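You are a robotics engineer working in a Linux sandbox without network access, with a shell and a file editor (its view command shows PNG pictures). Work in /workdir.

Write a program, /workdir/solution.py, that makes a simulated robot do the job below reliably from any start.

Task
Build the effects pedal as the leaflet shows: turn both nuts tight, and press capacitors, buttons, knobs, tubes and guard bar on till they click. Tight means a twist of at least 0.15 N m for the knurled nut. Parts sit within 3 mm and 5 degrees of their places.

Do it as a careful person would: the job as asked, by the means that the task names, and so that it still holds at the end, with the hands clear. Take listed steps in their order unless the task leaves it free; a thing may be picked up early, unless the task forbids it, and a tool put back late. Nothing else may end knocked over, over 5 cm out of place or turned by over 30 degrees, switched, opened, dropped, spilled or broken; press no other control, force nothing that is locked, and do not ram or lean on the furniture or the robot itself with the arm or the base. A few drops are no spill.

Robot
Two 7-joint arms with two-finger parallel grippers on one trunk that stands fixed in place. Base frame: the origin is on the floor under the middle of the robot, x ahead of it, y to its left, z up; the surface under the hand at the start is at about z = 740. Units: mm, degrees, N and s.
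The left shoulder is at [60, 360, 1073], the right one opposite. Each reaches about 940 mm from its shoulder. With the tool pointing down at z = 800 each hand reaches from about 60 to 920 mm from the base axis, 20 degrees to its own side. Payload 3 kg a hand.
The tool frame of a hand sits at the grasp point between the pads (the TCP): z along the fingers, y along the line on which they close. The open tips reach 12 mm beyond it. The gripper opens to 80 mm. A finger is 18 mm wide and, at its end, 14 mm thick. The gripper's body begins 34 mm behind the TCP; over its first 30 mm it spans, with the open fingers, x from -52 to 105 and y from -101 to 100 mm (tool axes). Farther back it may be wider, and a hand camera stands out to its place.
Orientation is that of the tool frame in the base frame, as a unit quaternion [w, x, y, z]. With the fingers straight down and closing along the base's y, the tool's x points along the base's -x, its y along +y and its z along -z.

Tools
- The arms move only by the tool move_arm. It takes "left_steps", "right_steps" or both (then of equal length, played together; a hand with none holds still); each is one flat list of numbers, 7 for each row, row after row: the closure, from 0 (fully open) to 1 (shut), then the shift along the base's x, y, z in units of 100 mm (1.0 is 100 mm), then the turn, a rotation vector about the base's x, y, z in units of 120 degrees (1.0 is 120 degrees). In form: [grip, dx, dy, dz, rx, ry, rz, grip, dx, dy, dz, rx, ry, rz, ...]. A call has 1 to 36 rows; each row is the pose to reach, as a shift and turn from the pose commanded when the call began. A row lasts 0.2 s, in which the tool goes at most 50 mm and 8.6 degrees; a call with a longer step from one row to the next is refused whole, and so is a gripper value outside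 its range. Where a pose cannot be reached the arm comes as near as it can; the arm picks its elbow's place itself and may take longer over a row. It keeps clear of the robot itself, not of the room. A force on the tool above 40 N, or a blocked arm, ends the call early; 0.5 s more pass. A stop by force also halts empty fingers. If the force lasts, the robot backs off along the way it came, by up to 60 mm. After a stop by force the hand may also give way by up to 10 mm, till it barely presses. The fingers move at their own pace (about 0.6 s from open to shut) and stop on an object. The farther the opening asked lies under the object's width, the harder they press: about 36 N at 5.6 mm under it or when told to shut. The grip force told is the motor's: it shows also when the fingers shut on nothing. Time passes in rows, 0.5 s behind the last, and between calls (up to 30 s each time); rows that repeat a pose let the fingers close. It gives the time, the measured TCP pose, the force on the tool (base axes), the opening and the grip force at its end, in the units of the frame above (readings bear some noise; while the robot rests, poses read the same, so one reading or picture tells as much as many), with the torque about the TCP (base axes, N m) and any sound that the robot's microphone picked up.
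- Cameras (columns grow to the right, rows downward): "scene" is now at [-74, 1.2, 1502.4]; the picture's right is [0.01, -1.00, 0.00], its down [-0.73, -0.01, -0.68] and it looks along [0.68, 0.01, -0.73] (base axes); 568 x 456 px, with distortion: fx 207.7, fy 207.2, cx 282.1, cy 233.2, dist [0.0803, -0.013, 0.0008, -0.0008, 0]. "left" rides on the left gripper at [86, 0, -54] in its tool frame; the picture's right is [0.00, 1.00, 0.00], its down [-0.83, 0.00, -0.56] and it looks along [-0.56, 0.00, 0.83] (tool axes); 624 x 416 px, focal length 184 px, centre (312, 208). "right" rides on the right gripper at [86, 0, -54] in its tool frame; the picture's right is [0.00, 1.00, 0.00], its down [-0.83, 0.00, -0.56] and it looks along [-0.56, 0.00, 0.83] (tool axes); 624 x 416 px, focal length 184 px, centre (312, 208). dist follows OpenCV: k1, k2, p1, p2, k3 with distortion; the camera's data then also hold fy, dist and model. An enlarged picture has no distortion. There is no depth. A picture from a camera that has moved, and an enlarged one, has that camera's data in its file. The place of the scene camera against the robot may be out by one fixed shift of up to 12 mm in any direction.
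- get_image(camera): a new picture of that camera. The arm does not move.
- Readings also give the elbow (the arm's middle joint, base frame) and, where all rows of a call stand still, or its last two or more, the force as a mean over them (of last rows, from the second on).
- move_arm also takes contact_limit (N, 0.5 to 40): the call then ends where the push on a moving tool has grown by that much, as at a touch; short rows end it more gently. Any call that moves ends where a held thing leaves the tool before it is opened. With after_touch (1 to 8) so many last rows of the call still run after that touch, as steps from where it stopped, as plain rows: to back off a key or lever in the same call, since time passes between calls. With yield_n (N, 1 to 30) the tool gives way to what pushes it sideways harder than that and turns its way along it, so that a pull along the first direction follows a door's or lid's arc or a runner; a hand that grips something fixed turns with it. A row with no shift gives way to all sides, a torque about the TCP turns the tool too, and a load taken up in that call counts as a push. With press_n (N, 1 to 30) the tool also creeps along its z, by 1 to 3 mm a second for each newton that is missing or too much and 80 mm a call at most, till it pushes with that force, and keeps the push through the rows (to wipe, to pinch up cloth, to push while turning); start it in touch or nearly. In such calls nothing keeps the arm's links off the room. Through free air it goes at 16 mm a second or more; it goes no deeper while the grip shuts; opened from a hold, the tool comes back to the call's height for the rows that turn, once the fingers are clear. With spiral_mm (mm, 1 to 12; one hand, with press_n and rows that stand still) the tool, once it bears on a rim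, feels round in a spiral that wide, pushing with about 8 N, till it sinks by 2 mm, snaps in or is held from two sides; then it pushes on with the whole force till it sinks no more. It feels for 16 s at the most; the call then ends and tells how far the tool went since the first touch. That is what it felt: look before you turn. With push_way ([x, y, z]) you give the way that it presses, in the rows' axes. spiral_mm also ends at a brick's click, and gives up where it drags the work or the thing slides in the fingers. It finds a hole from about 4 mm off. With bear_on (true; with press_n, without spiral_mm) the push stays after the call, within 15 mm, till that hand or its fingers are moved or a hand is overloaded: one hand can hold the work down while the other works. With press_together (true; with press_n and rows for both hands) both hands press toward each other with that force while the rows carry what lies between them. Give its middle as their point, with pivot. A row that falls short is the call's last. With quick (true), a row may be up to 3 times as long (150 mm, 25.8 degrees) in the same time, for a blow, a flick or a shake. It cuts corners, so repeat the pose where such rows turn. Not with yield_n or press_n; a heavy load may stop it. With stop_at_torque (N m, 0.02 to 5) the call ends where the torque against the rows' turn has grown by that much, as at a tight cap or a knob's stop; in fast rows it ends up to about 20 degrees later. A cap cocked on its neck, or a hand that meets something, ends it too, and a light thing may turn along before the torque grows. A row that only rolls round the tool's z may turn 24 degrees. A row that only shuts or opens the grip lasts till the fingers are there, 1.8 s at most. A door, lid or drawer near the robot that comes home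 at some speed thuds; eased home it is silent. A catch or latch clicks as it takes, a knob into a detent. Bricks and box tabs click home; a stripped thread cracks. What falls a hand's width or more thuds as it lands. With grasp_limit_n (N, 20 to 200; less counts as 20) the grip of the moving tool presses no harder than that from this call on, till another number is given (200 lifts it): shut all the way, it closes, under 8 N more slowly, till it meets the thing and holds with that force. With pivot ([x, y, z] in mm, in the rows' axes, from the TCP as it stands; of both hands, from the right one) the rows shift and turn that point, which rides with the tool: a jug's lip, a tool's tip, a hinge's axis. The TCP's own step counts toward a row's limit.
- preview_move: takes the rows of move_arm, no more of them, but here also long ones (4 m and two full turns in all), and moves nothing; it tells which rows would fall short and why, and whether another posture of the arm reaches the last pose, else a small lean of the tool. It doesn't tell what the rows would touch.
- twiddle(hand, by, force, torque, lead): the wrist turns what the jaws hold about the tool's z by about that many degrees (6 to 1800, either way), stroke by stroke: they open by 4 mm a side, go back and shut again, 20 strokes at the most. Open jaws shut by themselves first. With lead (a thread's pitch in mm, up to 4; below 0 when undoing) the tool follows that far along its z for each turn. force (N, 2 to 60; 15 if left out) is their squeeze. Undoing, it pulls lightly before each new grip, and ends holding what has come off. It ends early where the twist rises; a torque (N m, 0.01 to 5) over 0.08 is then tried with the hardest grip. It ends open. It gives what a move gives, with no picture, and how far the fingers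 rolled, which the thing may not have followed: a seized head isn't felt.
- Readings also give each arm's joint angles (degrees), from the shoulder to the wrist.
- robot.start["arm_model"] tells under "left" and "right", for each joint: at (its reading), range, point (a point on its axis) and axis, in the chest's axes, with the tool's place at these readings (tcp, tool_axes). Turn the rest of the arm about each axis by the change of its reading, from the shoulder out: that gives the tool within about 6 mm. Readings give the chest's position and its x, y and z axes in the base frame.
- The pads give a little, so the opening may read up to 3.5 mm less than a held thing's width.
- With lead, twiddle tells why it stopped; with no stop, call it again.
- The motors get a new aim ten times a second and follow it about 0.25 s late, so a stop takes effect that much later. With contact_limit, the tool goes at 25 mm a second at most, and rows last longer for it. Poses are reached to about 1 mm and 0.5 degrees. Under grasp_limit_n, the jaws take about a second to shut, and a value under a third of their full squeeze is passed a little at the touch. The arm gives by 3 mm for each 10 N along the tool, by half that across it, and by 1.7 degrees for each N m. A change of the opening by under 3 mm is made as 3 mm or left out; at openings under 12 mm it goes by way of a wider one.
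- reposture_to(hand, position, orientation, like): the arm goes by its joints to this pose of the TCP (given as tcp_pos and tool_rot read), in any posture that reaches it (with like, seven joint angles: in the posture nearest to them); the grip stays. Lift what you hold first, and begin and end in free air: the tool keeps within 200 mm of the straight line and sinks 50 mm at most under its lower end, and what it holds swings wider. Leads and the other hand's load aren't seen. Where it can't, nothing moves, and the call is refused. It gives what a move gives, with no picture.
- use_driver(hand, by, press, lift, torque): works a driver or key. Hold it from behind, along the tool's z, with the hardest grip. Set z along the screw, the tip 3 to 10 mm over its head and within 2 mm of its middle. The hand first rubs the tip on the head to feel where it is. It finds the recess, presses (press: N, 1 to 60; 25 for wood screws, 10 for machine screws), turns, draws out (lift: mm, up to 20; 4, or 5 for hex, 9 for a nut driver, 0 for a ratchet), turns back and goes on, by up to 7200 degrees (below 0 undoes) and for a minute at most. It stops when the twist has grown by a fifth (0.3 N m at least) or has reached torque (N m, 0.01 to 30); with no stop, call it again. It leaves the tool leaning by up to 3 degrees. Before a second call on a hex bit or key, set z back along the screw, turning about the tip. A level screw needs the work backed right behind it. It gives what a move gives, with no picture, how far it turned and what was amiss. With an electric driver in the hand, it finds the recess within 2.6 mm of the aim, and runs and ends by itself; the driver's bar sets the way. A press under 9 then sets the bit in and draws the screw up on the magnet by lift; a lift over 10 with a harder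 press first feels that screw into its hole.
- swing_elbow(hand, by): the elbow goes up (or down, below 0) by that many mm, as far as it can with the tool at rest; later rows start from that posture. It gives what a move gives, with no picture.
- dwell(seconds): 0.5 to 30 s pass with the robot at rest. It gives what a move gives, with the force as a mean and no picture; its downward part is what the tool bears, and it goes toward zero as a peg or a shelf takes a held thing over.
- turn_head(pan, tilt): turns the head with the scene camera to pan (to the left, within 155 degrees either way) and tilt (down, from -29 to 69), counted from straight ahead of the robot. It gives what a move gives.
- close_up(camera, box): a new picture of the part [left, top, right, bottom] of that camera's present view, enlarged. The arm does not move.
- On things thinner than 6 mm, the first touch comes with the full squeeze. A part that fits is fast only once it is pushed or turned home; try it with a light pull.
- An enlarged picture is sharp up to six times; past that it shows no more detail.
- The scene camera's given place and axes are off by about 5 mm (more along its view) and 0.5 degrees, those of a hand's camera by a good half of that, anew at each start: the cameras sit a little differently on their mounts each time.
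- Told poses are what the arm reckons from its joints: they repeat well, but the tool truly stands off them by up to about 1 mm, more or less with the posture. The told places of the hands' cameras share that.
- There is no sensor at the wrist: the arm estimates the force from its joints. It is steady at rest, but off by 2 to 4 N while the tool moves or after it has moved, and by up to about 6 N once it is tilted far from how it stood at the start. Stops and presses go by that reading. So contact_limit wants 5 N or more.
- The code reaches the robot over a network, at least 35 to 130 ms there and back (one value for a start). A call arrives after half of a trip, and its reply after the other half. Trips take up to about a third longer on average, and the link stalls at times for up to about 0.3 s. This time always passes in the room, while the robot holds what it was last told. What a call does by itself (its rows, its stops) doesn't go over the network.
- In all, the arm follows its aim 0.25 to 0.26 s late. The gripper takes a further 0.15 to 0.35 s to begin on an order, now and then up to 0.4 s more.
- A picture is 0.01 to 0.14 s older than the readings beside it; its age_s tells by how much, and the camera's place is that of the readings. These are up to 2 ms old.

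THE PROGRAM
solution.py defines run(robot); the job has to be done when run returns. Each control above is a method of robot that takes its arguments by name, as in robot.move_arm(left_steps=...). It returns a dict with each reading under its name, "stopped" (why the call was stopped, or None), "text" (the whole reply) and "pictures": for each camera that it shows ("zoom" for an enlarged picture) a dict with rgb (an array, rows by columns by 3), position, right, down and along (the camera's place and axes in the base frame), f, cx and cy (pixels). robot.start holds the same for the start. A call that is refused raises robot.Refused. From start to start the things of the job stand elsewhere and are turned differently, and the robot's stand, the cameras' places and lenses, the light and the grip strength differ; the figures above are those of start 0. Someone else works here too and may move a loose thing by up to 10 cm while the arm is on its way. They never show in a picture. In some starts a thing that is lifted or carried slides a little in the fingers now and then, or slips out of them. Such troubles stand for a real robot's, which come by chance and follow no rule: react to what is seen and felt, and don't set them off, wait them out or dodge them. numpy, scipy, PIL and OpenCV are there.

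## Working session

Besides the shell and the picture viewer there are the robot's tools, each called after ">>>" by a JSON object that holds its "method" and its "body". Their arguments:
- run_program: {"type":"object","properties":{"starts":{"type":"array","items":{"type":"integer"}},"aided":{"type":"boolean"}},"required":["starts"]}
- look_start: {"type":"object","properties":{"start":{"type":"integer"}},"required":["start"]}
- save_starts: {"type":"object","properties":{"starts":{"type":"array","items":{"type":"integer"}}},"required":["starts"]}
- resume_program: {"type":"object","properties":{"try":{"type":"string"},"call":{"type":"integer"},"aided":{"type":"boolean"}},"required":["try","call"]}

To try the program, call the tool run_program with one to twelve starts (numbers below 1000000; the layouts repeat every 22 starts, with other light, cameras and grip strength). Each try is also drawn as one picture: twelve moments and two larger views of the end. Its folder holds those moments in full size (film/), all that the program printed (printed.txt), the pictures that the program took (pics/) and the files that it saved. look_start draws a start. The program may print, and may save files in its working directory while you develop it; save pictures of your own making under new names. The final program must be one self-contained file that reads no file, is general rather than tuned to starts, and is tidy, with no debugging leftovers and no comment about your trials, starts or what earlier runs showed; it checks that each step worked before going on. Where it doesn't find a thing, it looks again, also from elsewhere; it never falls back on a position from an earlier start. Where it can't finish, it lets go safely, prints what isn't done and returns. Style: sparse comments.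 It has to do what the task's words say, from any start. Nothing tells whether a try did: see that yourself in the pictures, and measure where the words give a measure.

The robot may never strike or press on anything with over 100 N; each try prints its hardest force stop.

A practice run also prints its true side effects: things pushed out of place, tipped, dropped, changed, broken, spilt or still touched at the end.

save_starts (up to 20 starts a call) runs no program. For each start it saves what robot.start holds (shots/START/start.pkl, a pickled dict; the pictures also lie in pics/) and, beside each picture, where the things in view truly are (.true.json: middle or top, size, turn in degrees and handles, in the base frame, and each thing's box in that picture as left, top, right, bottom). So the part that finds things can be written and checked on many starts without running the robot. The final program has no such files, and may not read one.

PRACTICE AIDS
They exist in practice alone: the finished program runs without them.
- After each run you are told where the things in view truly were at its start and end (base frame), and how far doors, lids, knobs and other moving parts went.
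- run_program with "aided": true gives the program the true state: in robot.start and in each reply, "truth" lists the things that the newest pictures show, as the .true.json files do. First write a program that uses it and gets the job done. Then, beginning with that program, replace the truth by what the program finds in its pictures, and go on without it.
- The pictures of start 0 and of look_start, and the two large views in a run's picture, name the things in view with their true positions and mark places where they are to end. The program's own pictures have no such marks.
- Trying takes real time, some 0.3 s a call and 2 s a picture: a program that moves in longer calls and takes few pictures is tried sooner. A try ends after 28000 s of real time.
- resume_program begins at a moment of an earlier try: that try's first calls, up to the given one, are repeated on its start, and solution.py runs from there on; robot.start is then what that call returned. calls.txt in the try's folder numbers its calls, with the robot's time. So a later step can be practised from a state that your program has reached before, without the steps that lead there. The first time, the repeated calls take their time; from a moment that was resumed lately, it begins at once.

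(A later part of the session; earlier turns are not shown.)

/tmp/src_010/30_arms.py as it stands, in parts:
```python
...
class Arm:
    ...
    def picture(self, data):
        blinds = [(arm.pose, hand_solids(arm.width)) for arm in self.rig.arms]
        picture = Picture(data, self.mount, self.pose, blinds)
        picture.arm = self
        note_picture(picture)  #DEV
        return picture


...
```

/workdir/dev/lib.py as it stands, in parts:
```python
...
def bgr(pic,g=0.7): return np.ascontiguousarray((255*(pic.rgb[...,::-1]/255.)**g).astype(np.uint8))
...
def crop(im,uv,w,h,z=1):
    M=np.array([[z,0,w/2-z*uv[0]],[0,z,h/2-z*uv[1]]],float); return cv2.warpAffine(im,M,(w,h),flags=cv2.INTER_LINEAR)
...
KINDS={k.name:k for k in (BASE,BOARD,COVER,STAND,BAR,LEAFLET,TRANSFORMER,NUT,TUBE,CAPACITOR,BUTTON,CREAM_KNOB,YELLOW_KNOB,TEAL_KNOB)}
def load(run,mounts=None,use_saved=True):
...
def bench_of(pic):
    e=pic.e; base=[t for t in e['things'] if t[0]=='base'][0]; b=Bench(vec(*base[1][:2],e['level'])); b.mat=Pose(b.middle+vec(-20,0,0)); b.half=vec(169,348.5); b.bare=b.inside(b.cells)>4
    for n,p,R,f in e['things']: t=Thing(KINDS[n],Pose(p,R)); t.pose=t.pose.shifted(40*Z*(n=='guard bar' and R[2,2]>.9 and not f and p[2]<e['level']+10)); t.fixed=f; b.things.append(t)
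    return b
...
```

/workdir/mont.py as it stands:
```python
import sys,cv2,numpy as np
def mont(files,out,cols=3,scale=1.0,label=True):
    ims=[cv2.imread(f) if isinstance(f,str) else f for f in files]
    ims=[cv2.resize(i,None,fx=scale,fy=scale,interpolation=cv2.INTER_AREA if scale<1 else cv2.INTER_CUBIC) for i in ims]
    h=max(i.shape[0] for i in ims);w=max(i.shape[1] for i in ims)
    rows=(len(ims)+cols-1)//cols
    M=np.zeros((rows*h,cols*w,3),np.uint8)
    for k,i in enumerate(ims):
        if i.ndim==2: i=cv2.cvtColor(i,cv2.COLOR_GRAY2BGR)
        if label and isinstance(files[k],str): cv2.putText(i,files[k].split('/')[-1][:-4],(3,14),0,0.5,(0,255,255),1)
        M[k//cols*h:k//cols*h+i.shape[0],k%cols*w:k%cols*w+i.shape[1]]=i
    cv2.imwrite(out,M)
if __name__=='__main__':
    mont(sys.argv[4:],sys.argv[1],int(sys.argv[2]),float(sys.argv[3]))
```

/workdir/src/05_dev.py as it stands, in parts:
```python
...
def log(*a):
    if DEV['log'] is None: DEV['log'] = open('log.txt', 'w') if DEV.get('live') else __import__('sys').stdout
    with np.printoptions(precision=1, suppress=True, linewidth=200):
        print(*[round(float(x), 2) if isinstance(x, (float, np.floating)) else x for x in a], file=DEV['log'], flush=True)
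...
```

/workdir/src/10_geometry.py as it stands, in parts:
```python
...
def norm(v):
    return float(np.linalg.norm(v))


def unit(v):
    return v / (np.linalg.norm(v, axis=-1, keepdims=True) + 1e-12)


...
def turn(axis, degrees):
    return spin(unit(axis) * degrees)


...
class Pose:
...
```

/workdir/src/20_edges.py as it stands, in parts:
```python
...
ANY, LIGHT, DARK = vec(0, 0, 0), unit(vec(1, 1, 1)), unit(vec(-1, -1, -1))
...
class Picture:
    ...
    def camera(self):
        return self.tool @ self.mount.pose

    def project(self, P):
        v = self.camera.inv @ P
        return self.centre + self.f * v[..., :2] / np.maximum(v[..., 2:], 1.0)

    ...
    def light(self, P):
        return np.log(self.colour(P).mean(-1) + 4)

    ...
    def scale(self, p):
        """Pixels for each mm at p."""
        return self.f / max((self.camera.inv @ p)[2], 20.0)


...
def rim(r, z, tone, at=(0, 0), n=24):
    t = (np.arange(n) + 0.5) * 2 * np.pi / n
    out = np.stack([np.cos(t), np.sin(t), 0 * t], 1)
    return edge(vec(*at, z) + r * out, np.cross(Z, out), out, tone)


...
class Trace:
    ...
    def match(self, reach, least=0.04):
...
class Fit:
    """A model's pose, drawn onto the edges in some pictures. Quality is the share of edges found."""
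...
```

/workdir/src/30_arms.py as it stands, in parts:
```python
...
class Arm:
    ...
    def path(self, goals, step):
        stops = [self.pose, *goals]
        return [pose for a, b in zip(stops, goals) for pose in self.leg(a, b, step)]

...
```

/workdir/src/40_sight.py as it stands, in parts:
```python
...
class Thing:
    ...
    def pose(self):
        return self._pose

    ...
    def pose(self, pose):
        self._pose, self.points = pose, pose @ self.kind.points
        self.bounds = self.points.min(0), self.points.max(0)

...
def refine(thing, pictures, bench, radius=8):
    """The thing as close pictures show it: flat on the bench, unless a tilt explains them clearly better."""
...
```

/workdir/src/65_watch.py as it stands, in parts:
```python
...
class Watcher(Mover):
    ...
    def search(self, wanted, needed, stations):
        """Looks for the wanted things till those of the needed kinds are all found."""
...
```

```bash
cd /workdir && grep -n "reach.pose\|def pick" src_bak_012/*.py; grep -n "def pick" -A30 src_bak_012/70_job.py | head -50; cat src/10_geometry.py | sed -n 1,167p
```

```text
src_bak_012/50_plans.py:230:    def pick(self, thing, pose):
src_bak_012/70_job.py:29:    def pick(self, thing, reach):
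src_bak_012/70_job.py:158:        seat = min((s for s in self.seats if s.kind is kind and not s.thing), key=lambda s: norm(self.place(s).p - reach.pose.p))
src_bak_012/70_job.py:159:        attitude = self.place(seat).inv @ reach.pose
29:    def pick(self, thing, reach):
30-        arm, up = reach.arm, reach.grasp.way_out(reach.tool)
31-        arm.opening = reach.opening
32-        self.go(arm, reach.tool.shifted(HOVER * up))
33-        before = thing.pose
34-        shown = self.landmark(thing)
35-        if self.bench.screened(shown.points, arm.pose @ EYE, [thing, shown]) < 0.3:
36-            self.update(thing, [arm.look(shown.points, 10)], 6)
37-        if norm(before.gap(thing.pose)[:3]) > 7 or norm(before.gap(thing.pose)[3:]) > 12:
38-            raise Trouble(f"the {thing.kind.name} has moved")
39-        tool = thing.pose @ before.inv @ reach.tool
40-        clear = min(HOVER, thing.bounds[1][2] - (tool @ finger_points(0))[:, 2].min() + 4)
41-        if reach.grasp.in_holes:
42-            clear = 10
43-        arm.move(tool.shifted(HOVER * up), step=10)
44-        arm.settle(tool.shifted(clear * up))
45-        short = self.lower(arm, tool, -up)
46-        log('pick', thing.kind.name, arm.name, 'short', short, arm.pose.gap(tool))  #DEV
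47-        if short > 3:
48-            arm.failures.append(reach.tool)
49-            raise Trouble(f"the fingers met something beside the {thing.kind.name}")
50-        self.take(arm, thing, reach.grasp)
51-        self.bench.things.remove(thing)
52-        arm.origin = arm.pose @ arm.in_hand
53-        arm.move(arm.pose.shifted(10 * up), step=5)
54-        arm.move(tool.shifted(HOVER * up), step=12)
55-
56-    def put_down(self, arm, pose):
57-        thing = arm.load
58-        self.go(arm, pose.shifted(HOVER * Z) @ arm.in_hand.inv)
59-        self.sight_load(arm)
from collections import Counter
from copy import copy
from functools import cache, cached_property

import cv2
import numpy as np
from scipy.spatial.transform import Rotation

X, Y, Z = np.eye(3)


def vec(*v):
    return np.array(v, float)


def norm(v):
    return float(np.linalg.norm(v))


def unit(v):
    return v / (np.linalg.norm(v, axis=-1, keepdims=True) + 1e-12)


def grid(*axes):
    return np.stack(np.meshgrid(*axes, indexing="ij"), -1).reshape(-1, len(axes)).astype(float)


def ramp(v, lo, hi):
    return np.clip((v - lo) / (hi - lo), 0, 1)


def spin(rotvec):
    return cv2.Rodrigues(np.radians(np.asarray(rotvec, float)))[0]


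def turn(axis, degrees):
    return spin(unit(axis) * degrees)


def rotvec(R):
    return Rotation.from_matrix(R).as_rotvec(degrees=True)


def angle(a, b):
    return float(np.degrees(np.arccos(np.clip(unit(a) @ unit(b), -1, 1))))


def swing(a, b):
    """The smallest rotation that takes direction a to direction b."""
    axis = np.cross(a, b)
    if norm(axis) < 1e-9:
        axis = np.cross(a, X if abs(a[0]) < 0.9 * norm(a) else Y)
    return turn(axis, angle(a, b))


def heading(degrees):
    return vec(np.cos(np.radians(degrees)), np.sin(np.radians(degrees)), 0)


def bearing(v):
    return float(np.degrees(np.arctan2(v[1], v[0])))


def wrap(degrees, period=360):
    return (degrees + period / 2) % period - period / 2


class Pose:
    def __init__(self, p=(0, 0, 0), R=None):
        self.p = np.array(p, float)
        self.R = np.eye(3) if R is None else np.array(R, float)

    def __matmul__(self, other):
        if isinstance(other, Pose):
            return Pose(self.p + self.R @ other.p, self.R @ other.R)
        return np.asarray(other, float) @ self.R.T + self.p

    @property
    def inv(self):
        return Pose(-self.R.T @ self.p, self.R.T)

    @property
    def axis(self):
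        return self.R[:, 2]

    def shifted(self, d):
        return Pose(self.p + d, self.R)

    def nudged(self, d):
        return Pose(self.p + d[:3], spin(d[3:6]) @ self.R)

    def toward(self, other, share):
        return self.nudged(share * self.gap(other))

    def gap(self, other):
        return np.r_[other.p - self.p, rotvec(other.R @ self.R.T)]


class Box:
    def __init__(self, x, y, z):
        self.lo, self.hi = np.sort(np.array([x, y, z], float)).T

    @cached_property
    def points(self):
        P = grid(*(np.linspace(a, b, int((b - a) / 12) + 2) for a, b in zip(self.lo, self.hi)))
        return P[self.distance(P) > -0.01]

    def span(self, eye, rays, inset):
        rays = np.where(abs(rays) < 1e-9, 1e-9, rays)
        a, b = (self.lo + inset - eye) / rays, (self.hi - inset - eye) / rays
        return np.minimum(a, b).max(-1), np.maximum(a, b).min(-1)

    def distance(self, P):
        d = np.maximum(self.lo - P, P - self.hi)
        return np.linalg.norm(np.maximum(d, 0), axis=-1) + np.minimum(d.max(-1), 0)


class Post:
    """An upright cylinder."""

    def __init__(self, r, z, at=(0, 0)):
        self.r, self.z, self.at = r, z, np.array(at, float)

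    @cached_property
    def points(self):
        levels = np.linspace(*self.z, int((self.z[1] - self.z[0]) / 12) + 2)
        return vec(*[vec(*self.at, z) + self.r * heading(a) for z in levels for a in range(0, 360, 45)])

    def span(self, eye, rays, inset):
        e, d = eye[:2] - self.at, rays[..., :2]
        a, b = (d * d).sum(-1) + 1e-12, d @ e
        disc = b * b - a * (e @ e - (self.r - inset) ** 2)
        root = np.sqrt(np.maximum(disc, 0))
        dz = np.where(abs(rays[..., 2]) < 1e-9, 1e-9, rays[..., 2])
        lo, hi = (self.z[0] + inset - eye[2]) / dz, (self.z[1] - inset - eye[2]) / dz
        near = np.maximum((-b - root) / a, np.minimum(lo, hi))
        far = np.minimum((-b + root) / a, np.maximum(lo, hi))
        return near, np.where(disc > 0, far, -np.inf)

    def distance(self, P):
        radial = np.linalg.norm(P[..., :2] - self.at, axis=-1) - self.r
        axial = np.maximum(self.z[0] - P[..., 2], P[..., 2] - self.z[1])
        outside = np.hypot(np.maximum(radial, 0), np.maximum(axial, 0))
        return outside + np.minimum(np.maximum(radial, axial), 0)


class Placed:
    def __init__(self, solid, pose):
        self.solid, self.pose = solid, pose

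    @property
    def points(self):
        return self.pose @ self.solid.points

    def span(self, eye, rays, inset):
        return self.solid.span(self.pose.inv @ eye, rays @ self.pose.R, inset)

    def distance(self, P):
        return self.solid.distance(self.pose.inv @ P)


def hidden(P, eye, solids, inset):
    out = np.zeros(P.shape[:-1], bool)
    for solid in solids:
        near, far = solid.span(eye, P - eye, inset)
        out |= (near < far) & (near < 1) & (far > 0)
    return out
```

```bash
cd /workdir/dev && cat > chk1.py <<'E'
from lib import *
for run in ('019/12','019/19'):
    L=load(run); last=None
    for i,e in enumerate(L.idx):
        for k,l in enumerate(e['loads']):
            if l and (l[0],k)!=last:
                last=(l[0],k); print(run,i,l[0],k,'part y in tool',l[2][:,1].round(2),'z',l[2][:,2].round(2))
E
python chk1.py
```

```text
019/12 18 circuit board 0 part y in tool [-0.  1.  0.] z [-0.35 -0.   -0.94]
019/12 25 transformer 1 part y in tool [ 1.  0. -0.] z [-0.  0. -1.]
019/12 32 capacitor 0 part y in tool [-0.01  1.   -0.  ] z [-1.   -0.01 -0.  ]
019/12 34 capacitor 1 part y in tool [0.   1.   0.01] z [-0.    0.01 -1.  ]
019/12 46 capacitor 0 part y in tool [-0.  1. -0.] z [ 0.34 -0.   -0.94]
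019/12 53 cover 0 part y in tool [ 0. -1. -0.] z [ 0.14  0.   -0.99]
019/12 59 nut 0 part y in tool [0.97 0.26 0.  ] z [ 0.  0. -1.]
019/12 66 nut 1 part y in tool [-0.7   0.71  0.  ] z [-0.01  0.   -1.  ]
019/12 73 button 1 part y in tool [ 0. -1.  0.] z [ 0. -0. -1.]
019/12 80 button 0 part y in tool [ 0.95  0.26 -0.16] z [-0.17  0.01 -0.99]
019/12 87 cream knob 1 part y in tool [-0.85  0.5   0.15] z [-0.18 -0.   -0.98]
019/12 94 yellow knob 1 part y in tool [-0.98 -0.    0.18] z [-0.18  0.   -0.98]
019/12 101 teal knob 1 part y in tool [-0.95  0.26  0.17] z [-0.17  0.   -0.99]
019/12 108 tube 1 part y in tool [-0.  1. -0.] z [-1. -0. -0.]
019/12 110 tube 0 part y in tool [-0.  1.  0.] z [ 0.34  0.   -0.94]
019/12 121 tube 1 part y in tool [-0.24  0.97  0.06] z [-0.95 -0.25  0.19]
019/12 126 tube 0 part y in tool [-0.    1.   -0.01] z [ 0.34 -0.   -0.94]
019/12 155 tube 1 part y in tool [ 0.  1. -0.] z [ 0.17 -0.   -0.98]
019/12 162 guard bar 1 part y in tool [-1.  0.  0.] z [-0.   -0.18 -0.98]
019/19 26 circuit board 0 part y in tool [-0.01  1.    0.01] z [ 0.01  0.01 -1.  ]
019/19 33 transformer 1 part y in tool [1.   0.01 0.  ] z [ 0.  0. -1.]
019/19 40 capacitor 0 part y in tool [-0.  1. -0.] z [-1. -0. -0.]
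019/19 42 capacitor 1 part y in tool [-0.01  1.    0.  ] z [ 0.  0. -1.]
019/19 59 capacitor 0 part y in tool [-0. -1. -0.] z [ 1.   -0.   -0.01]
019/19 62 capacitor 1 part y in tool [-0.    1.   -0.01] z [-1. -0.  0.]
019/19 64 capacitor 0 part y in tool [ 0.01  1.   -0.  ] z [ 0. -0. -1.]
019/19 71 cover 0 part y in tool [ 0.   -1.    0.01] z [ 0.   -0.01 -1.  ]
019/19 77 nut 1 part y in tool [-0.97  0.26 -0.01] z [ 0.01  0.   -1.  ]
019/19 84 nut 0 part y in tool [-0. -1.  0.] z [-0.01 -0.   -1.  ]
019/19 94 button 1 part y in tool [-0.23  0.97  0.13] z [-0.5  -0.   -0.86]
```

```bash
cd /workdir/dev && cat mshow.py | head -20; python mshow.py 0.6 019/21:30,40,41,42 && ls -t /workdir/pics /workdir/dev/*.png | head -3
```

```text
from lib import *
sc=float(sys.argv[1]); ims=[]
for a in sys.argv[2:]:
    run,ids=a.split(':'); L=load('/workdir/runs/'+run.replace('/','_start'),use_saved=True)
    for i in map(int,ids.split(',')):
        im=cv2.resize(bgr(L[i]),None,fx=sc,fy=sc,interpolation=cv2.INTER_AREA); cv2.putText(im,f'{run}:{i}',(3,14),0,0.45,(0,255,255),1); ims.append(im)
mont(ims,'/tmp/a.png',min(len(ims),int(1300/624/sc)))
/workdir/pics:ls: cannot access '/workdir/dev/*.png': No such file or directory
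```

View /tmp/a.png

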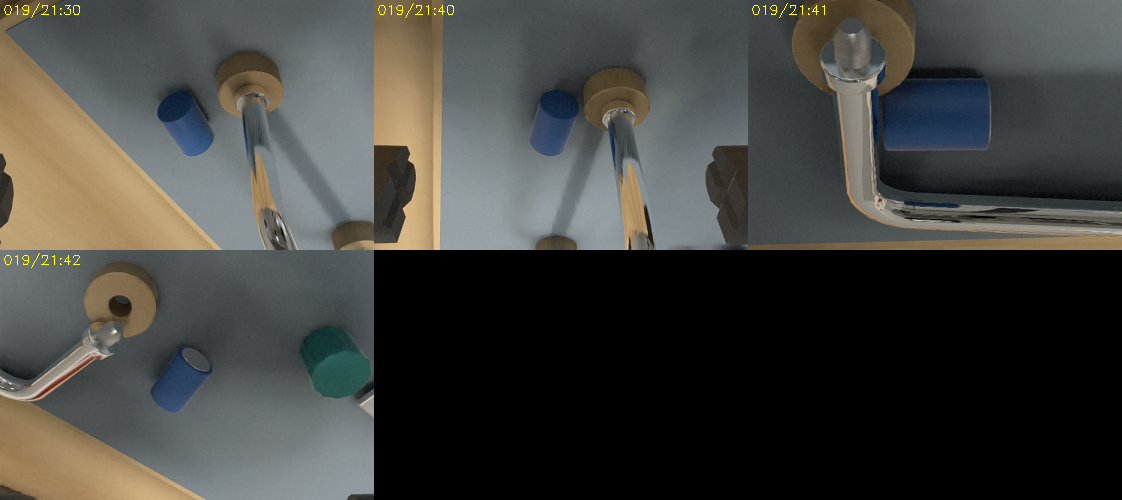

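```bash
cd /workdir && for r in 012_start12 012_start16 012_start17 018_start1 018_start7 019_start12 019_start14; do echo "== $r"; n=$(grep -an "PLAN guard" runs/$r/log.txt | head -1 | cut -d: -f1); tail -n +$n runs/$r/log.txt | grep -a "contact_limit\|press_n\|^lower\|^pressed\|DONE" | sed -E 's/ j \[[^]]*\]//; s/stopped in row.*asked.*/STOP/; s/, .push_way.: \[0, 0, -1\]//' | cut -c1-170 | head -12; done
```

```text
== 012_start12
  .586 move r [839.2, -241.4, 814.1] F [1.5, -0.1, -0.2] w 22.3 {'contact_limit': 7}
  .598 move r [795.2, -14.4, 863.2] F [0.2, -1.2, -1.0] w 6.7 {'contact_limit': 7} STOP
lower guard bar [0.  0.3 4.5] False
  .599 move r [796.0, -14.2, 859.9] F [-1.5, -2.2, 8.8] w 6.7 {'press_n': 10}
pressed 10 [0.8 0.5 1.2] False
  .600 move r [797.8, -14.4, 859.5] F [-2.1, -3.3, 18.3] w 6.7 {'press_n': 20}
pressed 20 [2.6 0.3 0.8] False
  .601 move r [798.2, -14.3, 859.3] F [-4.9, -5.0, 27.5] w 6.7 {'press_n': 30}
pressed 30 [3.  0.4 0.6] False
  .608 move r [796.6, -10.9, 871.7] F [0.4, -0.5, 0.5] w 0.0 {'contact_limit': 7} STOP
  .609 move r [797.3, -10.6, 871.0] F [-4.9, -3.2, 18.5] w 0.0 {'press_n': 20}
  .610 move r [798.4, -10.8, 870.4] F [-8.8, -5.3, 29.2] w 0.0 {'press_n': 30} heard: snap
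== 012_start16
  .567 move r [789.0, -189.7, 814.9] F [0.8, 1.8, -0.7] w 21.9 {'contact_limit': 7}
  .580 move r [740.0, 33.4, 861.4] F [-0.3, 3.3, -0.9] w 6.9 {'contact_limit': 7} STOP
lower guard bar [ 0.8 -0.6  2.6] False
  .581 move r [741.9, 33.4, 860.9] F [0.6, 2.0, 7.9] w 6.9 {'press_n': 10}
pressed 10 [ 2.7 -0.6  2.1] False
  .582 move r [742.3, 33.5, 859.6] F [-2.0, 0.3, 18.5] w 6.9 {'press_n': 20}
pressed 20 [ 3.1 -0.5  0.8] False
  .583 move r [743.1, 34.0, 858.1] F [-1.6, -1.8, 24.8] w 7.2 {'press_n': 30}
pressed 30 [ 3.9 -0.  -0.7] False
DONE guard bar TRUE d [ 0.5 -0.3 32.8] tilt 0 yaw -89.0 t 1306.1
== 012_start17
  .535 move r [789.2, -188.2, 813.6] F [0.9, -0.2, -1.4] w 21.6 {'contact_limit': 7}
  .548 move r [738.6, 37.4, 858.7] F [2.3, -0.4, -0.2] w 6.9 {'contact_limit': 7} STOP
lower guard bar [0.2 0.8 1.3] False
  .549 move r [739.2, 38.0, 857.7] F [2.2, 0.2, 9.9] w 6.9 {'press_n': 10}
pressed 10 [0.8 1.4 0.3] False
  .550 move r [739.7, 38.3, 857.4] F [-1.4, -2.0, 18.6] w 6.9 {'press_n': 20}
pressed 20 [1.3 1.7 0. ] False
  .551 move r [740.7, 38.8, 850.4] F [0.3, -1.5, 20.2] w 6.9 {'press_n': 30} heard: snap
pressed 30 [ 2.3  2.2 -7. ] True
DONE guard bar TRUE d [ 1.1 -0.9 33.4] tilt 0 yaw -92.0 t 1220.5
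== 018_start1
  .653 move r [690.5, -188.9, 814.0] F [1.6, 1.2, 1.2] w 22.4 {'contact_limit': 7}
  .666 move r [644.5, 38.2, 860.8] F [0.2, 3.3, 1.8] w 6.7 {'contact_limit': 7} STOP
lower guard bar [0.2 1.3 2.8] False
  .667 move r [644.6, 38.8, 859.6] F [-0.6, 4.5, 8.1] w 6.7 {'press_n': 10}
pressed 10 [0.3 1.9 1.6] False
  .668 move r [645.2, 40.3, 857.6] F [-2.8, 3.8, 18.1] w 6.7 {'press_n': 20}
pressed 20 [ 0.9  3.4 -0.4] False
  .669 move r [644.6, 41.3, 856.7] F [-5.4, 4.3, 29.3] w 6.7 {'press_n': 30} heard: snap
pressed 30 [ 0.3  4.4 -1.3] True
DONE guard bar TRUE d [ 0.6  0.6 -6.7] tilt 0 yaw -90.0 t 1323.5
== 018_start7
  .702 move r [740.3, -240.4, 814.5] F [-1.3, 2.0, -0.5] w 22.0 {'contact_limit': 7}
  .715 move r [695.1, -15.7, 864.9] F [0.1, 1.3, -0.9] w 6.6 {'contact_limit': 7} STOP
lower guard bar [ 0.6 -0.2  5.9] False
  .716 move r [696.2, -15.6, 864.8] F [0.3, -0.9, 8.8] w 6.6 {'press_n': 10}
pressed 10 [ 1.7 -0.1  5.8] False
  .718 move r [694.9, -11.6, 858.3] F [-1.9, 1.4, 0.1] w 6.6 {'press_n': 12, 'spiral_mm': 3} the right tool went since the first touch: [-1.2, 3.8, -6.5] stopped in row 4
  .719 move r [695.7, -11.1, 856.9] F [-7.8, -0.7, 18.6] w 6.6 {'press_n': 20} heard: snap
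pressed 20 [ 1.2  4.4 -2.1] True
DONE guard bar TRUE d [ 0.8 -0.1 -6.6] tilt 0 yaw -90.0 t 1420.3
== 019_start12
  .1546 move r [840.0, -240.2, 814.5] F [1.2, 0.1, 0.9] w 21.8 {'contact_limit': 7}
  .1556 move r [796.2, -11.5, 859.5] F [1.5, 0.1, -1.8] w 6.7 {'contact_limit': 7}
  .1560 move r [795.1, -11.1, 859.6] F [0.0, -0.5, -1.4] w 6.7 {'contact_limit': 7}
  .1564 move r [795.7, -12.3, 859.4] F [0.0, 2.6, -0.5] w 6.7 {'contact_limit': 7}
  .1568 move r [796.9, -11.0, 859.1] F [0.0, -3.9, -1.9] w 6.7 {'contact_limit': 7}
  .1572 move r [795.0, -11.5, 864.5] F [1.3, -0.4, 5.3] w 6.7 {'contact_limit': 7}
  .1576 move r [797.1, -12.2, 859.4] F [0.5, -0.5, -0.6] w 6.7 {'contact_limit': 7}
  .1580 move r [796.5, -10.4, 864.1] F [0.1, -0.1, -1.5] w 6.7 {'contact_limit': 7} STOP
  .1584 move r [795.4, -13.7, 864.1] F [1.7, -0.5, 3.6] w 6.7 {'contact_limit': 7}
  .1588 move r [797.7, -10.9, 859.6] F [1.4, -1.0, -0.1] w 6.7 {'contact_limit': 7}
  .1592 move r [793.6, -10.1, 864.0] F [2.6, -0.3, 0.3] w 6.7 {'contact_limit': 7} STOP
  .1596 move r [797.2, -14.3, 864.1] F [-0.1, -0.7, -0.4] w 6.7 {'contact_limit': 7} STOP
== 019_start14
  .1573 move r [690.2, -239.7, 814.3] F [1.6, 1.3, 1.8] w 21.6 {'contact_limit': 7}
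  .1583 move r [646.7, -10.0, 859.7] F [2.1, 0.6, 1.7] w 6.8 {'contact_limit': 7}
  .1587 move r [646.7, -8.9, 864.8] F [2.2, 0.4, 1.2] w 6.8 {'contact_limit': 7} STOP
  .1591 move r [646.8, -10.5, 859.8] F [3.0, 3.3, 1.1] w 6.8 {'contact_limit': 7}
  .1595 move r [648.5, -7.7, 865.0] F [2.9, 1.2, 2.3] w 6.8 {'contact_limit': 7} STOP
  .1599 move r [644.9, -10.6, 864.8] F [1.4, 2.8, 1.4] w 6.8 {'contact_limit': 7} STOP
  .1603 move r [648.3, -10.5, 860.4] F [3.3, 2.8, 1.3] w 6.8 {'contact_limit': 7}
  .1607 move r [646.9, -7.4, 864.7] F [1.2, 1.2, -0.2] w 6.8 {'contact_limit': 7} STOP
  .1611 move r [646.2, -11.7, 864.8] F [2.1, 0.9, 2.4] w 6.8 {'contact_limit': 7} STOP
  .1615 move r [648.5, -8.3, 864.7] F [2.7, 0.5, 3.3] w 6.8 {'contact_limit': 7} STOP
  .1619 move r [644.8, -8.8, 864.6] F [1.2, 1.1, 0.2] w 6.8 {'contact_limit': 7} STOP
  .1623 move r [649.0, -11.7, 864.4] F [1.2, 0.3, 9.8] w 6.8 {'contact_limit': 7}
```

```bash
cd /workdir && cat dev/scan.py; r=019_start12; n=$(grep -an "PLAN guard" runs/$r/log.txt | head -1 | cut -d: -f1); tail -n +$n runs/$r/log.txt | sed -E 's/ j \[[^]]*\]//; s/stopped in row.*asked.*/STOP/; s/, .push_way.: \[0, 0, -1\]//' | grep -an "" | grep -a -B3 -A12 "press_n" | cut -c1-150 | head -40
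```

```text
_enter = Fitter.enter
def enter(self, arm, seat, tool):
    if seat.snaps or seat.kind is NUT:
        rng = np.random.default_rng(DEV['n'])
        top, low = {NUT: 12.5, TUBE: 15}.get(seat.kind, seat.entry), {NUT: 8.5, BAR: 3.3, CAPACITOR: 2.2}.get(seat.kind, 3.5)
        n, r = {CAPACITOR: (22, 1.5), NUT: (12, 1.7), BUTTON: (12, 1.7), BAR: (12, 3)}.get(seat.kind, (7, 2.2))
        log('SCANSTART', seat.kind.name, arm.name, tool.p, rotvec(tool.R), bearing(tool.R[:, 0]))
        for k in range(n):
            aim = tool.shifted(r * np.sqrt((k + 0.3) / n) * heading(137.5 * k))
            arm.approach(aim.shifted((top + 1.5) * Z), stages=(2, 0))
            a = arm.pose.p - aim.p
            arm.move(aim.shifted(low * Z), step=3, contact_limit=7)
            log('SCAN', seat.kind.name, *(arm.pose.p - tool.p), 'low', low, 'aim', *(aim.p - tool.p)[:2], 'before', *a[:2], 'F', *arm.force)
            arm.move(Pose((*arm.pose.p[:2], tool.p[2] + top + 6), arm.pose.R), step=5)
    return _enter(self, arm, seat, tool)
Fitter.enter = enter
99:  .1619 move r [794.9, -11.3, 864.8] F [0.2, -0.2, -0.5] w 6.7 
100:  .1620 move r [794.9, -11.6, 858.3] F [1.9, -1.3, 1.4] w 6.7 {'contact_limit': 7} STOP
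101:lower guard bar [-0.7  0.   2.3] False aim [-1.2  0. ]
102:  .1621 move r [795.9, -11.4, 857.8] F [2.1, -2.1, 10.0] w 6.7 {'press_n': 12}
103:pressed 12 [0.3 0.2 1.8] False
104:  .1622 move r [798.5, -11.6, 857.4] F [4.7, -2.0, 18.4] w 6.7 {'press_n': 20}
105:pressed 20 [2.9 0.  1.4] False
106:  .1623 move r [800.8, -11.9, 856.3] F [8.3, -1.4, 26.9] w 6.7 {'press_n': 30}
107:pressed 30 [ 5.2 -0.3  0.3] False
108:  .1624 move r [800.5, -12.0, 856.2] F [2.1, -0.3, -1.4] w 12.8 
109:  .1625 move r [781.7, -11.4, 894.4] F [1.6, -0.1, -1.9] w 12.8 
110:pedal [164] 0.44 0.98 [ 0.6  0.2  0.2  0.1  0.  -0.1] z 0.3
111:member guard bar 0.28 0.92 [ 0.5 -0.3  2.7 -0.2  0.2  0.2]
112:  .1627 move r [746.9, 2.2, 904.2] F [3.1, -1.1, -0.9] w 80.0 
113:pedal [164, 165] 0.45 1.92 [ 0.   0.1 -0.   0.  -0.  -0. ] z 0.26
114:member guard bar 0.19 1.8 [ 0.6 -0.2  2.6  0.1  0.   0.3]
115:  .1629 move r [706.1, -10.9, 853.2] F [1.3, -0.5, -2.0] w 80.0 
116:pedal [164, 165, 166] 0.47 2.7 [-0.2  0.1 -0.4 -0.   0.1  0. ] z -0.14
117:member guard bar 0.18 2.2 [ 0.2  0.4  1.6 -0.5  3.3 -0.1]
118:NOT DONE guard bar TRUE d [-90.7  49.9   2.5] tilt 12 yaw -174.0 t 2367.6
```

```bash
cd /workdir/dev && python mshow.py 1 019/19:99,100 && grep -a "^marks" -B1 ../runs/01[89]_start*/log.txt | grep -a -A1 "see button\|see .* knob" | grep -a "marks" | awk '{print $NF}' | sort -n | tr '\n' ' '
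```

```text
-1.35 -1.0 -1.0 -1.0 -0.86 -0.55 0.32 0.73 0.75 0.76 0.92 0.92 1.0 1.0 1.0 1.0 1.0 1.0 1.0 1.0 1.0 1.0 1.0 1.0 1.0 1.0 1.0 1.0 1.0 1.0 1.0 1.0 1.0 1.0 1.0 1.0 1.0 1.0 1.0 1.0 1.0 1.0 1.0 1.0 1.0 1.0 1.0 1.0 1.0 1.0 1.0 1.0 1.0 1.0 1.0 1.0 1.0 1.0 
```

View /tmp/a.png

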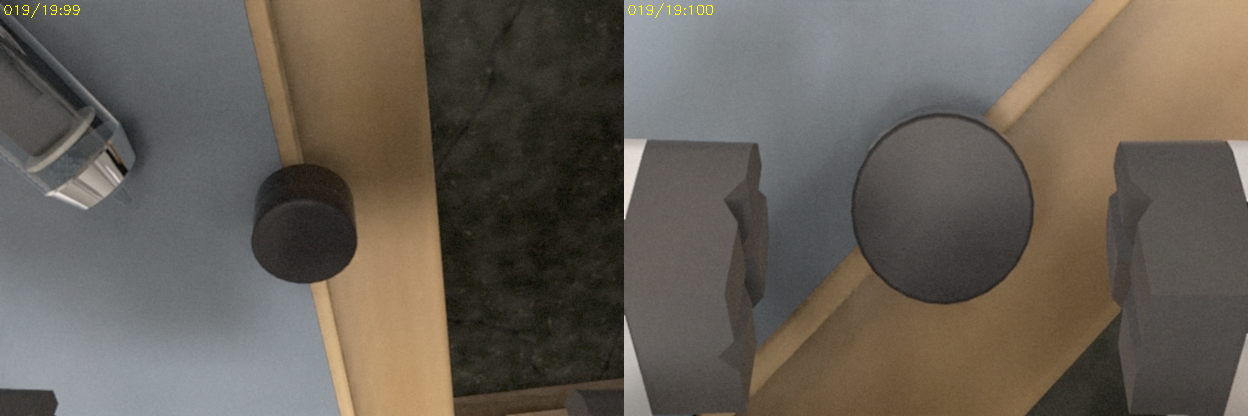

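```bash
cd /workdir && grep -a "^marks" -B1 runs/0*_start*/log.txt | grep -a -A1 "see button\|see .* knob" | grep -a -B1 "marks -\|marks 0\.[0-7]" | grep -av "^--" | cut -c1-190 | sed 's/runs\///; s/log.txt.//' | head -40
```

```text
009_start1/see button [87] 0.95 [717.1 -59.1 756.8] [ 0.6  0.6  0.2 -1.4 -1.4  0. ] tilt 0.08
009_start1/marks 0.75
009_start1/see button [95, 96] 0.6 [397.2 -56.6 752.3] [-0.7 -0.3  0.6 -0.  -0.2 -0.3] tilt 90.38
009_start1/marks -1.55
009_start1/see teal knob [146] 0.56 [626.2 -60.7 757.8] [-0.9  0.2 -0.2 -0.6  3.5  0. ] tilt 0.32
009_start1/marks 0.75
010_start0/see teal knob [111] 0.72 [ 828.7 -319.4  749.7] [ -1.9   0.3   1.2 -15.3 -88.5   2.7] tilt 89.88
010_start0/marks -0.55
012_start0/see button [398] 0.86 [ 755.5 -172.4  756.7] [ 1.1 -0.4  0.3 -1.1  2.8  0. ] tilt 0.08 TRUE d [-0.5 -0.6 -0.7] tilt 0 yaw 64.0
012_start0/marks 0.74
012_start0/see teal knob [426] 0.74 [ 829.2 -319.3  749.6] [ -1.4   0.2   1.3 -14.7 -88.4   2.6] tilt 89.86 TRUE d [-0.2  0.3 -0.6] tilt 86 yaw -103.0
012_start0/marks -0.55
012_start1/see button [99] 0.93 [716.9 -59.4 756.6] [ 1.9  0.5  0.4 -1.5 -1.5  0. ] tilt 0.25 TRUE d [ 0.1  0.4 -0.6] tilt 0 yaw -133.0
012_start1/marks 0.62
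012_start1/see button [107, 108] 0.71 [397.5 -56.9 752.1] [-0.9 -0.3  0.7 -0.  -0.2 -2.1] tilt 89.7 TRUE d [ 0.5 -0.1 -1.1] tilt 90 yaw -92.0
012_start1/marks -1.69
012_start10/see teal knob [109] 0.97 [ 545.9 -109.3  749.8] [-1.6  0.7  0.6  0.3 -4.9 -1.7] tilt 90.07 TRUE d [ 0.1  0.3 -0.8] tilt 86 yaw -75.0
012_start10/marks -1.0
012_start13/see button [100] 0.96 [568.9  -2.5 756.9] [ 0.2 -0.  -0.1 -0.2 -0.6 -0. ] tilt 0.1 TRUE d [ 0.1 -0.5 -0.9] tilt 0 yaw -128.0
012_start13/marks 0.52
012_start5/see button [395] 0.98 [525.3 -79.6 756.9] [ 1.2  1.8  0.1  2.4 -0.6 -0. ] tilt 0.13 TRUE d [-0.3 -0.4 -0.9] tilt 0 yaw -178.0
012_start5/marks -0.56
012_start5/see button [404, 405] 0.89 [525.2 -80.1 757.5] [-0.  -0.6  0.7  0.2 -0.3 -0. ] tilt 0.47 TRUE d [-0.2  0.1 -1.5] tilt 0 yaw -178.0
012_start5/marks -1.22
018_start0/see teal knob [106] 0.78 [ 829.1 -318.8  749.5] [ -1.2   0.6   0.9 -14.1 -88.7   2.4] tilt 90.23 TRUE d [-0.1 -0.2 -0.5] tilt 86 yaw -103.0
018_start0/marks -0.55
018_start1/see button [69] 0.95 [717.  -59.2 756.6] [ 1.7  0.8  0.1 -1.7 -1.7  0. ] tilt 0.1 TRUE d [ 0.   0.2 -0.6] tilt 0 yaw -133.0
018_start1/marks 0.76
018_start1/see button [76, 77] 0.7 [398.3 -56.9 751.7] [-0.2 -0.1  0.1 -0.  -0.2 -0.7] tilt 90.24 TRUE d [-0.3 -0.1 -0.7] tilt 90 yaw -92.0
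018_start1/marks -1.35
018_start11/see button [83] 0.87 [ 543.8 -165.7  756.8] [ 0.3  0.2  0.2  0.3 -0.5  0. ] tilt 0.02 TRUE d [-0.8 -0.3 -0.8] tilt 0 yaw -67.0
018_start11/marks 0.73
018_start5/see button [74, 75] 0.97 [525.4 -79.4 757. ] [-0.1 -0.2  0.  -0.2 -0.   0. ] tilt 0.23 TRUE d [-0.4 -0.6 -1. ] tilt 0 yaw -178.0
018_start5/marks 0.32
018_start6/see yellow knob [99] 0.89 [443.6 -75.8 749.8] [ 2.7  1.8  0.  -0.  -0.   1.4] tilt 90.06 TRUE d [-0.6 -0.2 -0.8] tilt 90 yaw -94.0
018_start6/marks -1.0
018_start7/see yellow knob [115] 0.9 [ 445.5 -347.5  749.6] [ 2.2 -0.1  0.2  0.3 -1.9 -0.1] tilt 90.29 TRUE d [-0.5 -0.5 -0.6] tilt 86 yaw -73.0
018_start7/marks -1.0
018_start8/see button [74] 0.88 [ 483.3 -209.7  756.8] [-0.2  0.2 -0.2 -0.2  0.5 -0. ] tilt 0.04 TRUE d [-1.3 -0.3 -0.8] tilt 0 yaw 123.0
018_start8/marks 0.75
```

```bash
cd /workdir/dev && cat > tm.py <<'E'
from lib import *
import re
ims=[]
def ends(run,ids,name):
    L=load(run)
    for i in ids:
        p=L[i]; ts=[t for t in p.truth if name in t['name']]
        t=min(ts,key=lambda t:norm(p.project(np.array([t['centre']],float))[0]-[312,208]))
        c=np.array(t['centre'],float); s=p.scale(c)
        im=crop(bgr(p,0.5),p.project(c[None])[0],210,210,6.0/s); cv2.putText(im,f'{run}:{i}',(3,14),0,0.45,(0,255,255),1); ims.append(im)
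ends('018/1',[76,77,69],'button'); ends('012/1',[107,108],'button'); ends('018/5',[74,75],'button'); ends('012/5',[395,404,405],'button'); ends('019/19',[99,100],'button')
ends('018/0',[106],'teal'); ends('018/6',[99],'yellow'); ends('018/7',[115],'yellow'); ends('012/10',[109],'teal'); ends('018/11',[83],'button'); ends('018/8',[74],'button')
mont(ims,'/tmp/a.png',6)
E
python tm.py
```

```text
(no output)
```

View /tmp/a.png

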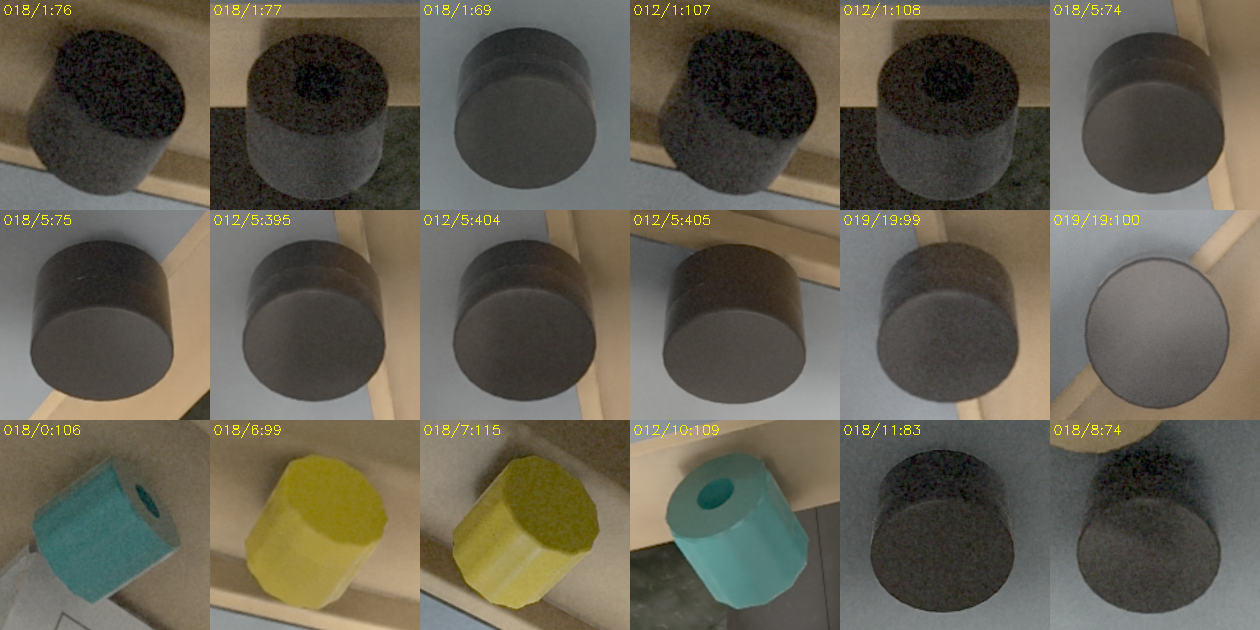

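```bash
cd /workdir/dev && grep -n "def light" -A8 ../src/20_edges.py; cat > tm2.py <<'E'
from lib import *
import re
def step(kind,pose,picture):
    end=np.sign((picture.camera.p-pose.p)@pose.axis); hole=0.36*kind.radius
    inner,outer=(pose@np.concatenate([rim(hole+d,end*kind.half,ANY,n=48)[:,0] for d in ds]) for ds in ((-2.2,-1.6,-1),(1,1.6,2.2)))
    facing=end*unit(picture.camera.p-inner[0])@pose.axis
    return picture.light(outer).mean()-picture.light(inner).mean(),facing
out=[]
for f in sorted(glob.glob('/workdir/runs/01[289]_start*/log.txt')):
    txt=open(f,errors='ignore').read().split('\n'); L=None
    for a,b in zip(txt,txt[1:]):
        m=re.match(r'see (button|\w+ knob) \[([\d, ]+)\]',a)
        if m and b.startswith('marks'):
            L=L or load(os.path.dirname(f)); kind=KINDS[m[1]]
            ids=list(map(int,m[2].split(',')))
            pics=[L[i] for i in ids]; c=np.array(re.search(r'\] [\d.]+ \[([^\]]*)\]',a)[1].split(),float)
            tilt=float(re.search(r'tilt ([\d.]+)',a)[1])
            if tilt<10: pose=Fit(kind,Pose(c),pics,(1,1,1,1,1,1),(1,0.6)).pose
            else: pose=refine(Thing(kind,Pose(c,turn(Y,90))),pics,bench_of(pics[0]),3).pose
            for p in pics:
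                s,fa=step(kind,pose,p); out.append((tilt>10,m[1][:4],f.split('/')[3],p.id,round(float(s),3),round(float(fa),2)))
print('upright',sorted(o[4] for o in out if not o[0] and o[1]=='butt'))
print('upright knobs',sorted(o[4] for o in out if not o[0] and o[1]!='butt'))
for o in out:
    if o[0]: print(o)
E
python tm2.py
```

```text
44:    def light(self, P):
45-        return np.log(self.colour(P).mean(-1) + 4)
46-
47-    @cached_property
48-    def tints(self):
49-        """Red and blue against green, and brightness against the surroundings, as logarithms."""
50-        logs = np.log(self.soft + 4)
51-        grey = cv2.resize(self.soft.mean(2), None, fx=0.25, fy=0.25, interpolation=cv2.INTER_AREA)
52-        around = cv2.resize(cv2.medianBlur(grey.astype(np.uint8), 31), (self.width, self.height))
upright [-0.059, -0.057, -0.046, -0.038, -0.033, -0.03, -0.029, -0.022, -0.02, -0.018, -0.015, -0.012, -0.009, -0.008, -0.008, -0.004, -0.004, -0.002, -0.002, -0.001, -0.0, 0.003, 0.005, 0.006, 0.01, 0.011, 0.012, 0.013, 0.014, 0.015, 0.016, 0.018, 0.019, 0.025, 0.026, 0.027, 0.034, 0.048, 0.053, 0.068, 0.092, 0.094, 0.113]
upright knobs [-0.037, -0.022, -0.019, -0.019, -0.017, -0.017, -0.017, -0.016, -0.016, -0.015, -0.015, -0.015, -0.014, -0.013, -0.011, -0.01, -0.006, -0.005, -0.004, -0.004, -0.002, -0.002, -0.001, -0.001, -0.001, -0.0, -0.0, 0.001, 0.002, 0.005, 0.006, 0.007, 0.007, 0.007, 0.008, 0.011, 0.011, 0.012, 0.012, 0.012, 0.013, 0.015, 0.015, 0.015, 0.018, 0.018, 0.018, 0.02, 0.021, 0.023, 0.023, 0.031, 0.042]
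(True, 'teal', '012_start0', 426, 0.793, 0.31)
(True, 'teal', '012_start0', 427, 0.817, 0.6)
(True, 'teal', '012_start0', 428, 0.771, 0.6)
(True, 'teal', '012_start0', 429, 0.726, 0.61)
(True, 'teal', '012_start0', 430, 0.786, 0.6)
(True, 'teal', '012_start0', 431, 0.784, 0.6)
(True, 'teal', '012_start0', 432, 0.763, 0.61)
(True, 'teal', '012_start0', 433, 0.769, 0.61)
(True, 'butt', '012_start1', 107, -0.011, 0.63)
(True, 'butt', '012_start1', 108, 0.373, 0.72)
(True, 'butt', '012_start1', 111, 0.275, 0.6)
(True, 'teal', '012_start10', 109, 0.613, 0.66)
(True, 'teal', '012_start10', 112, 0.004, 0.66)
(True, 'crea', '012_start13', 114, -0.019, 0.65)
(True, 'crea', '012_start13', 117, -0.004, 0.66)
(True, 'teal', '018_start0', 106, 0.715, 0.31)
(True, 'butt', '018_start1', 76, -0.012, 0.64)
(True, 'butt', '018_start1', 77, 0.355, 0.71)
(True, 'butt', '018_start1', 80, 0.643, 0.67)
(True, 'yell', '018_start6', 99, 0.001, 0.65)
(True, 'crea', '018_start7', 104, 0.442, 0.59)
(True, 'crea', '018_start7', 106, 0.484, 0.6)
(True, 'yell', '018_start7', 115, 0.006, 0.6)
```

```bash
cd /workdir/dev && sed -i 's/return picture.light(outer).mean()-picture.light(inner).mean(),facing/return picture.light(outer).mean()-picture.light(inner).mean(),picture.light(outer).mean()/' tm2.py && cat >> tm2.py <<'E'
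print(sorted(o[5] for o in out if not o[0] and o[1]=='butt'))
E
python tm2.py | grep "butt\|^\["
```

```text
(True, 'butt', '012_start1', 107, -0.011, 1.86)
(True, 'butt', '012_start1', 108, 0.373, 2.06)
(True, 'butt', '012_start1', 111, 0.275, 2.0)
(True, 'butt', '018_start1', 76, -0.012, 1.96)
(True, 'butt', '018_start1', 77, 0.355, 2.07)
(True, 'butt', '018_start1', 80, 0.643, 2.25)
[2.59, 2.62, 2.71, 2.75, 2.79, 2.8, 2.85, 2.85, 2.86, 2.88, 2.92, 2.92, 2.94, 2.94, 2.96, 2.97, 3.0, 3.01, 3.02, 3.02, 3.03, 3.05, 3.07, 3.13, 3.14, 3.14, 3.17, 3.18, 3.19, 3.19, 3.2, 3.22, 3.22, 3.34, 3.4, 3.45, 3.47, 3.49, 3.53, 3.6, 3.71, 3.72, 3.74]
```

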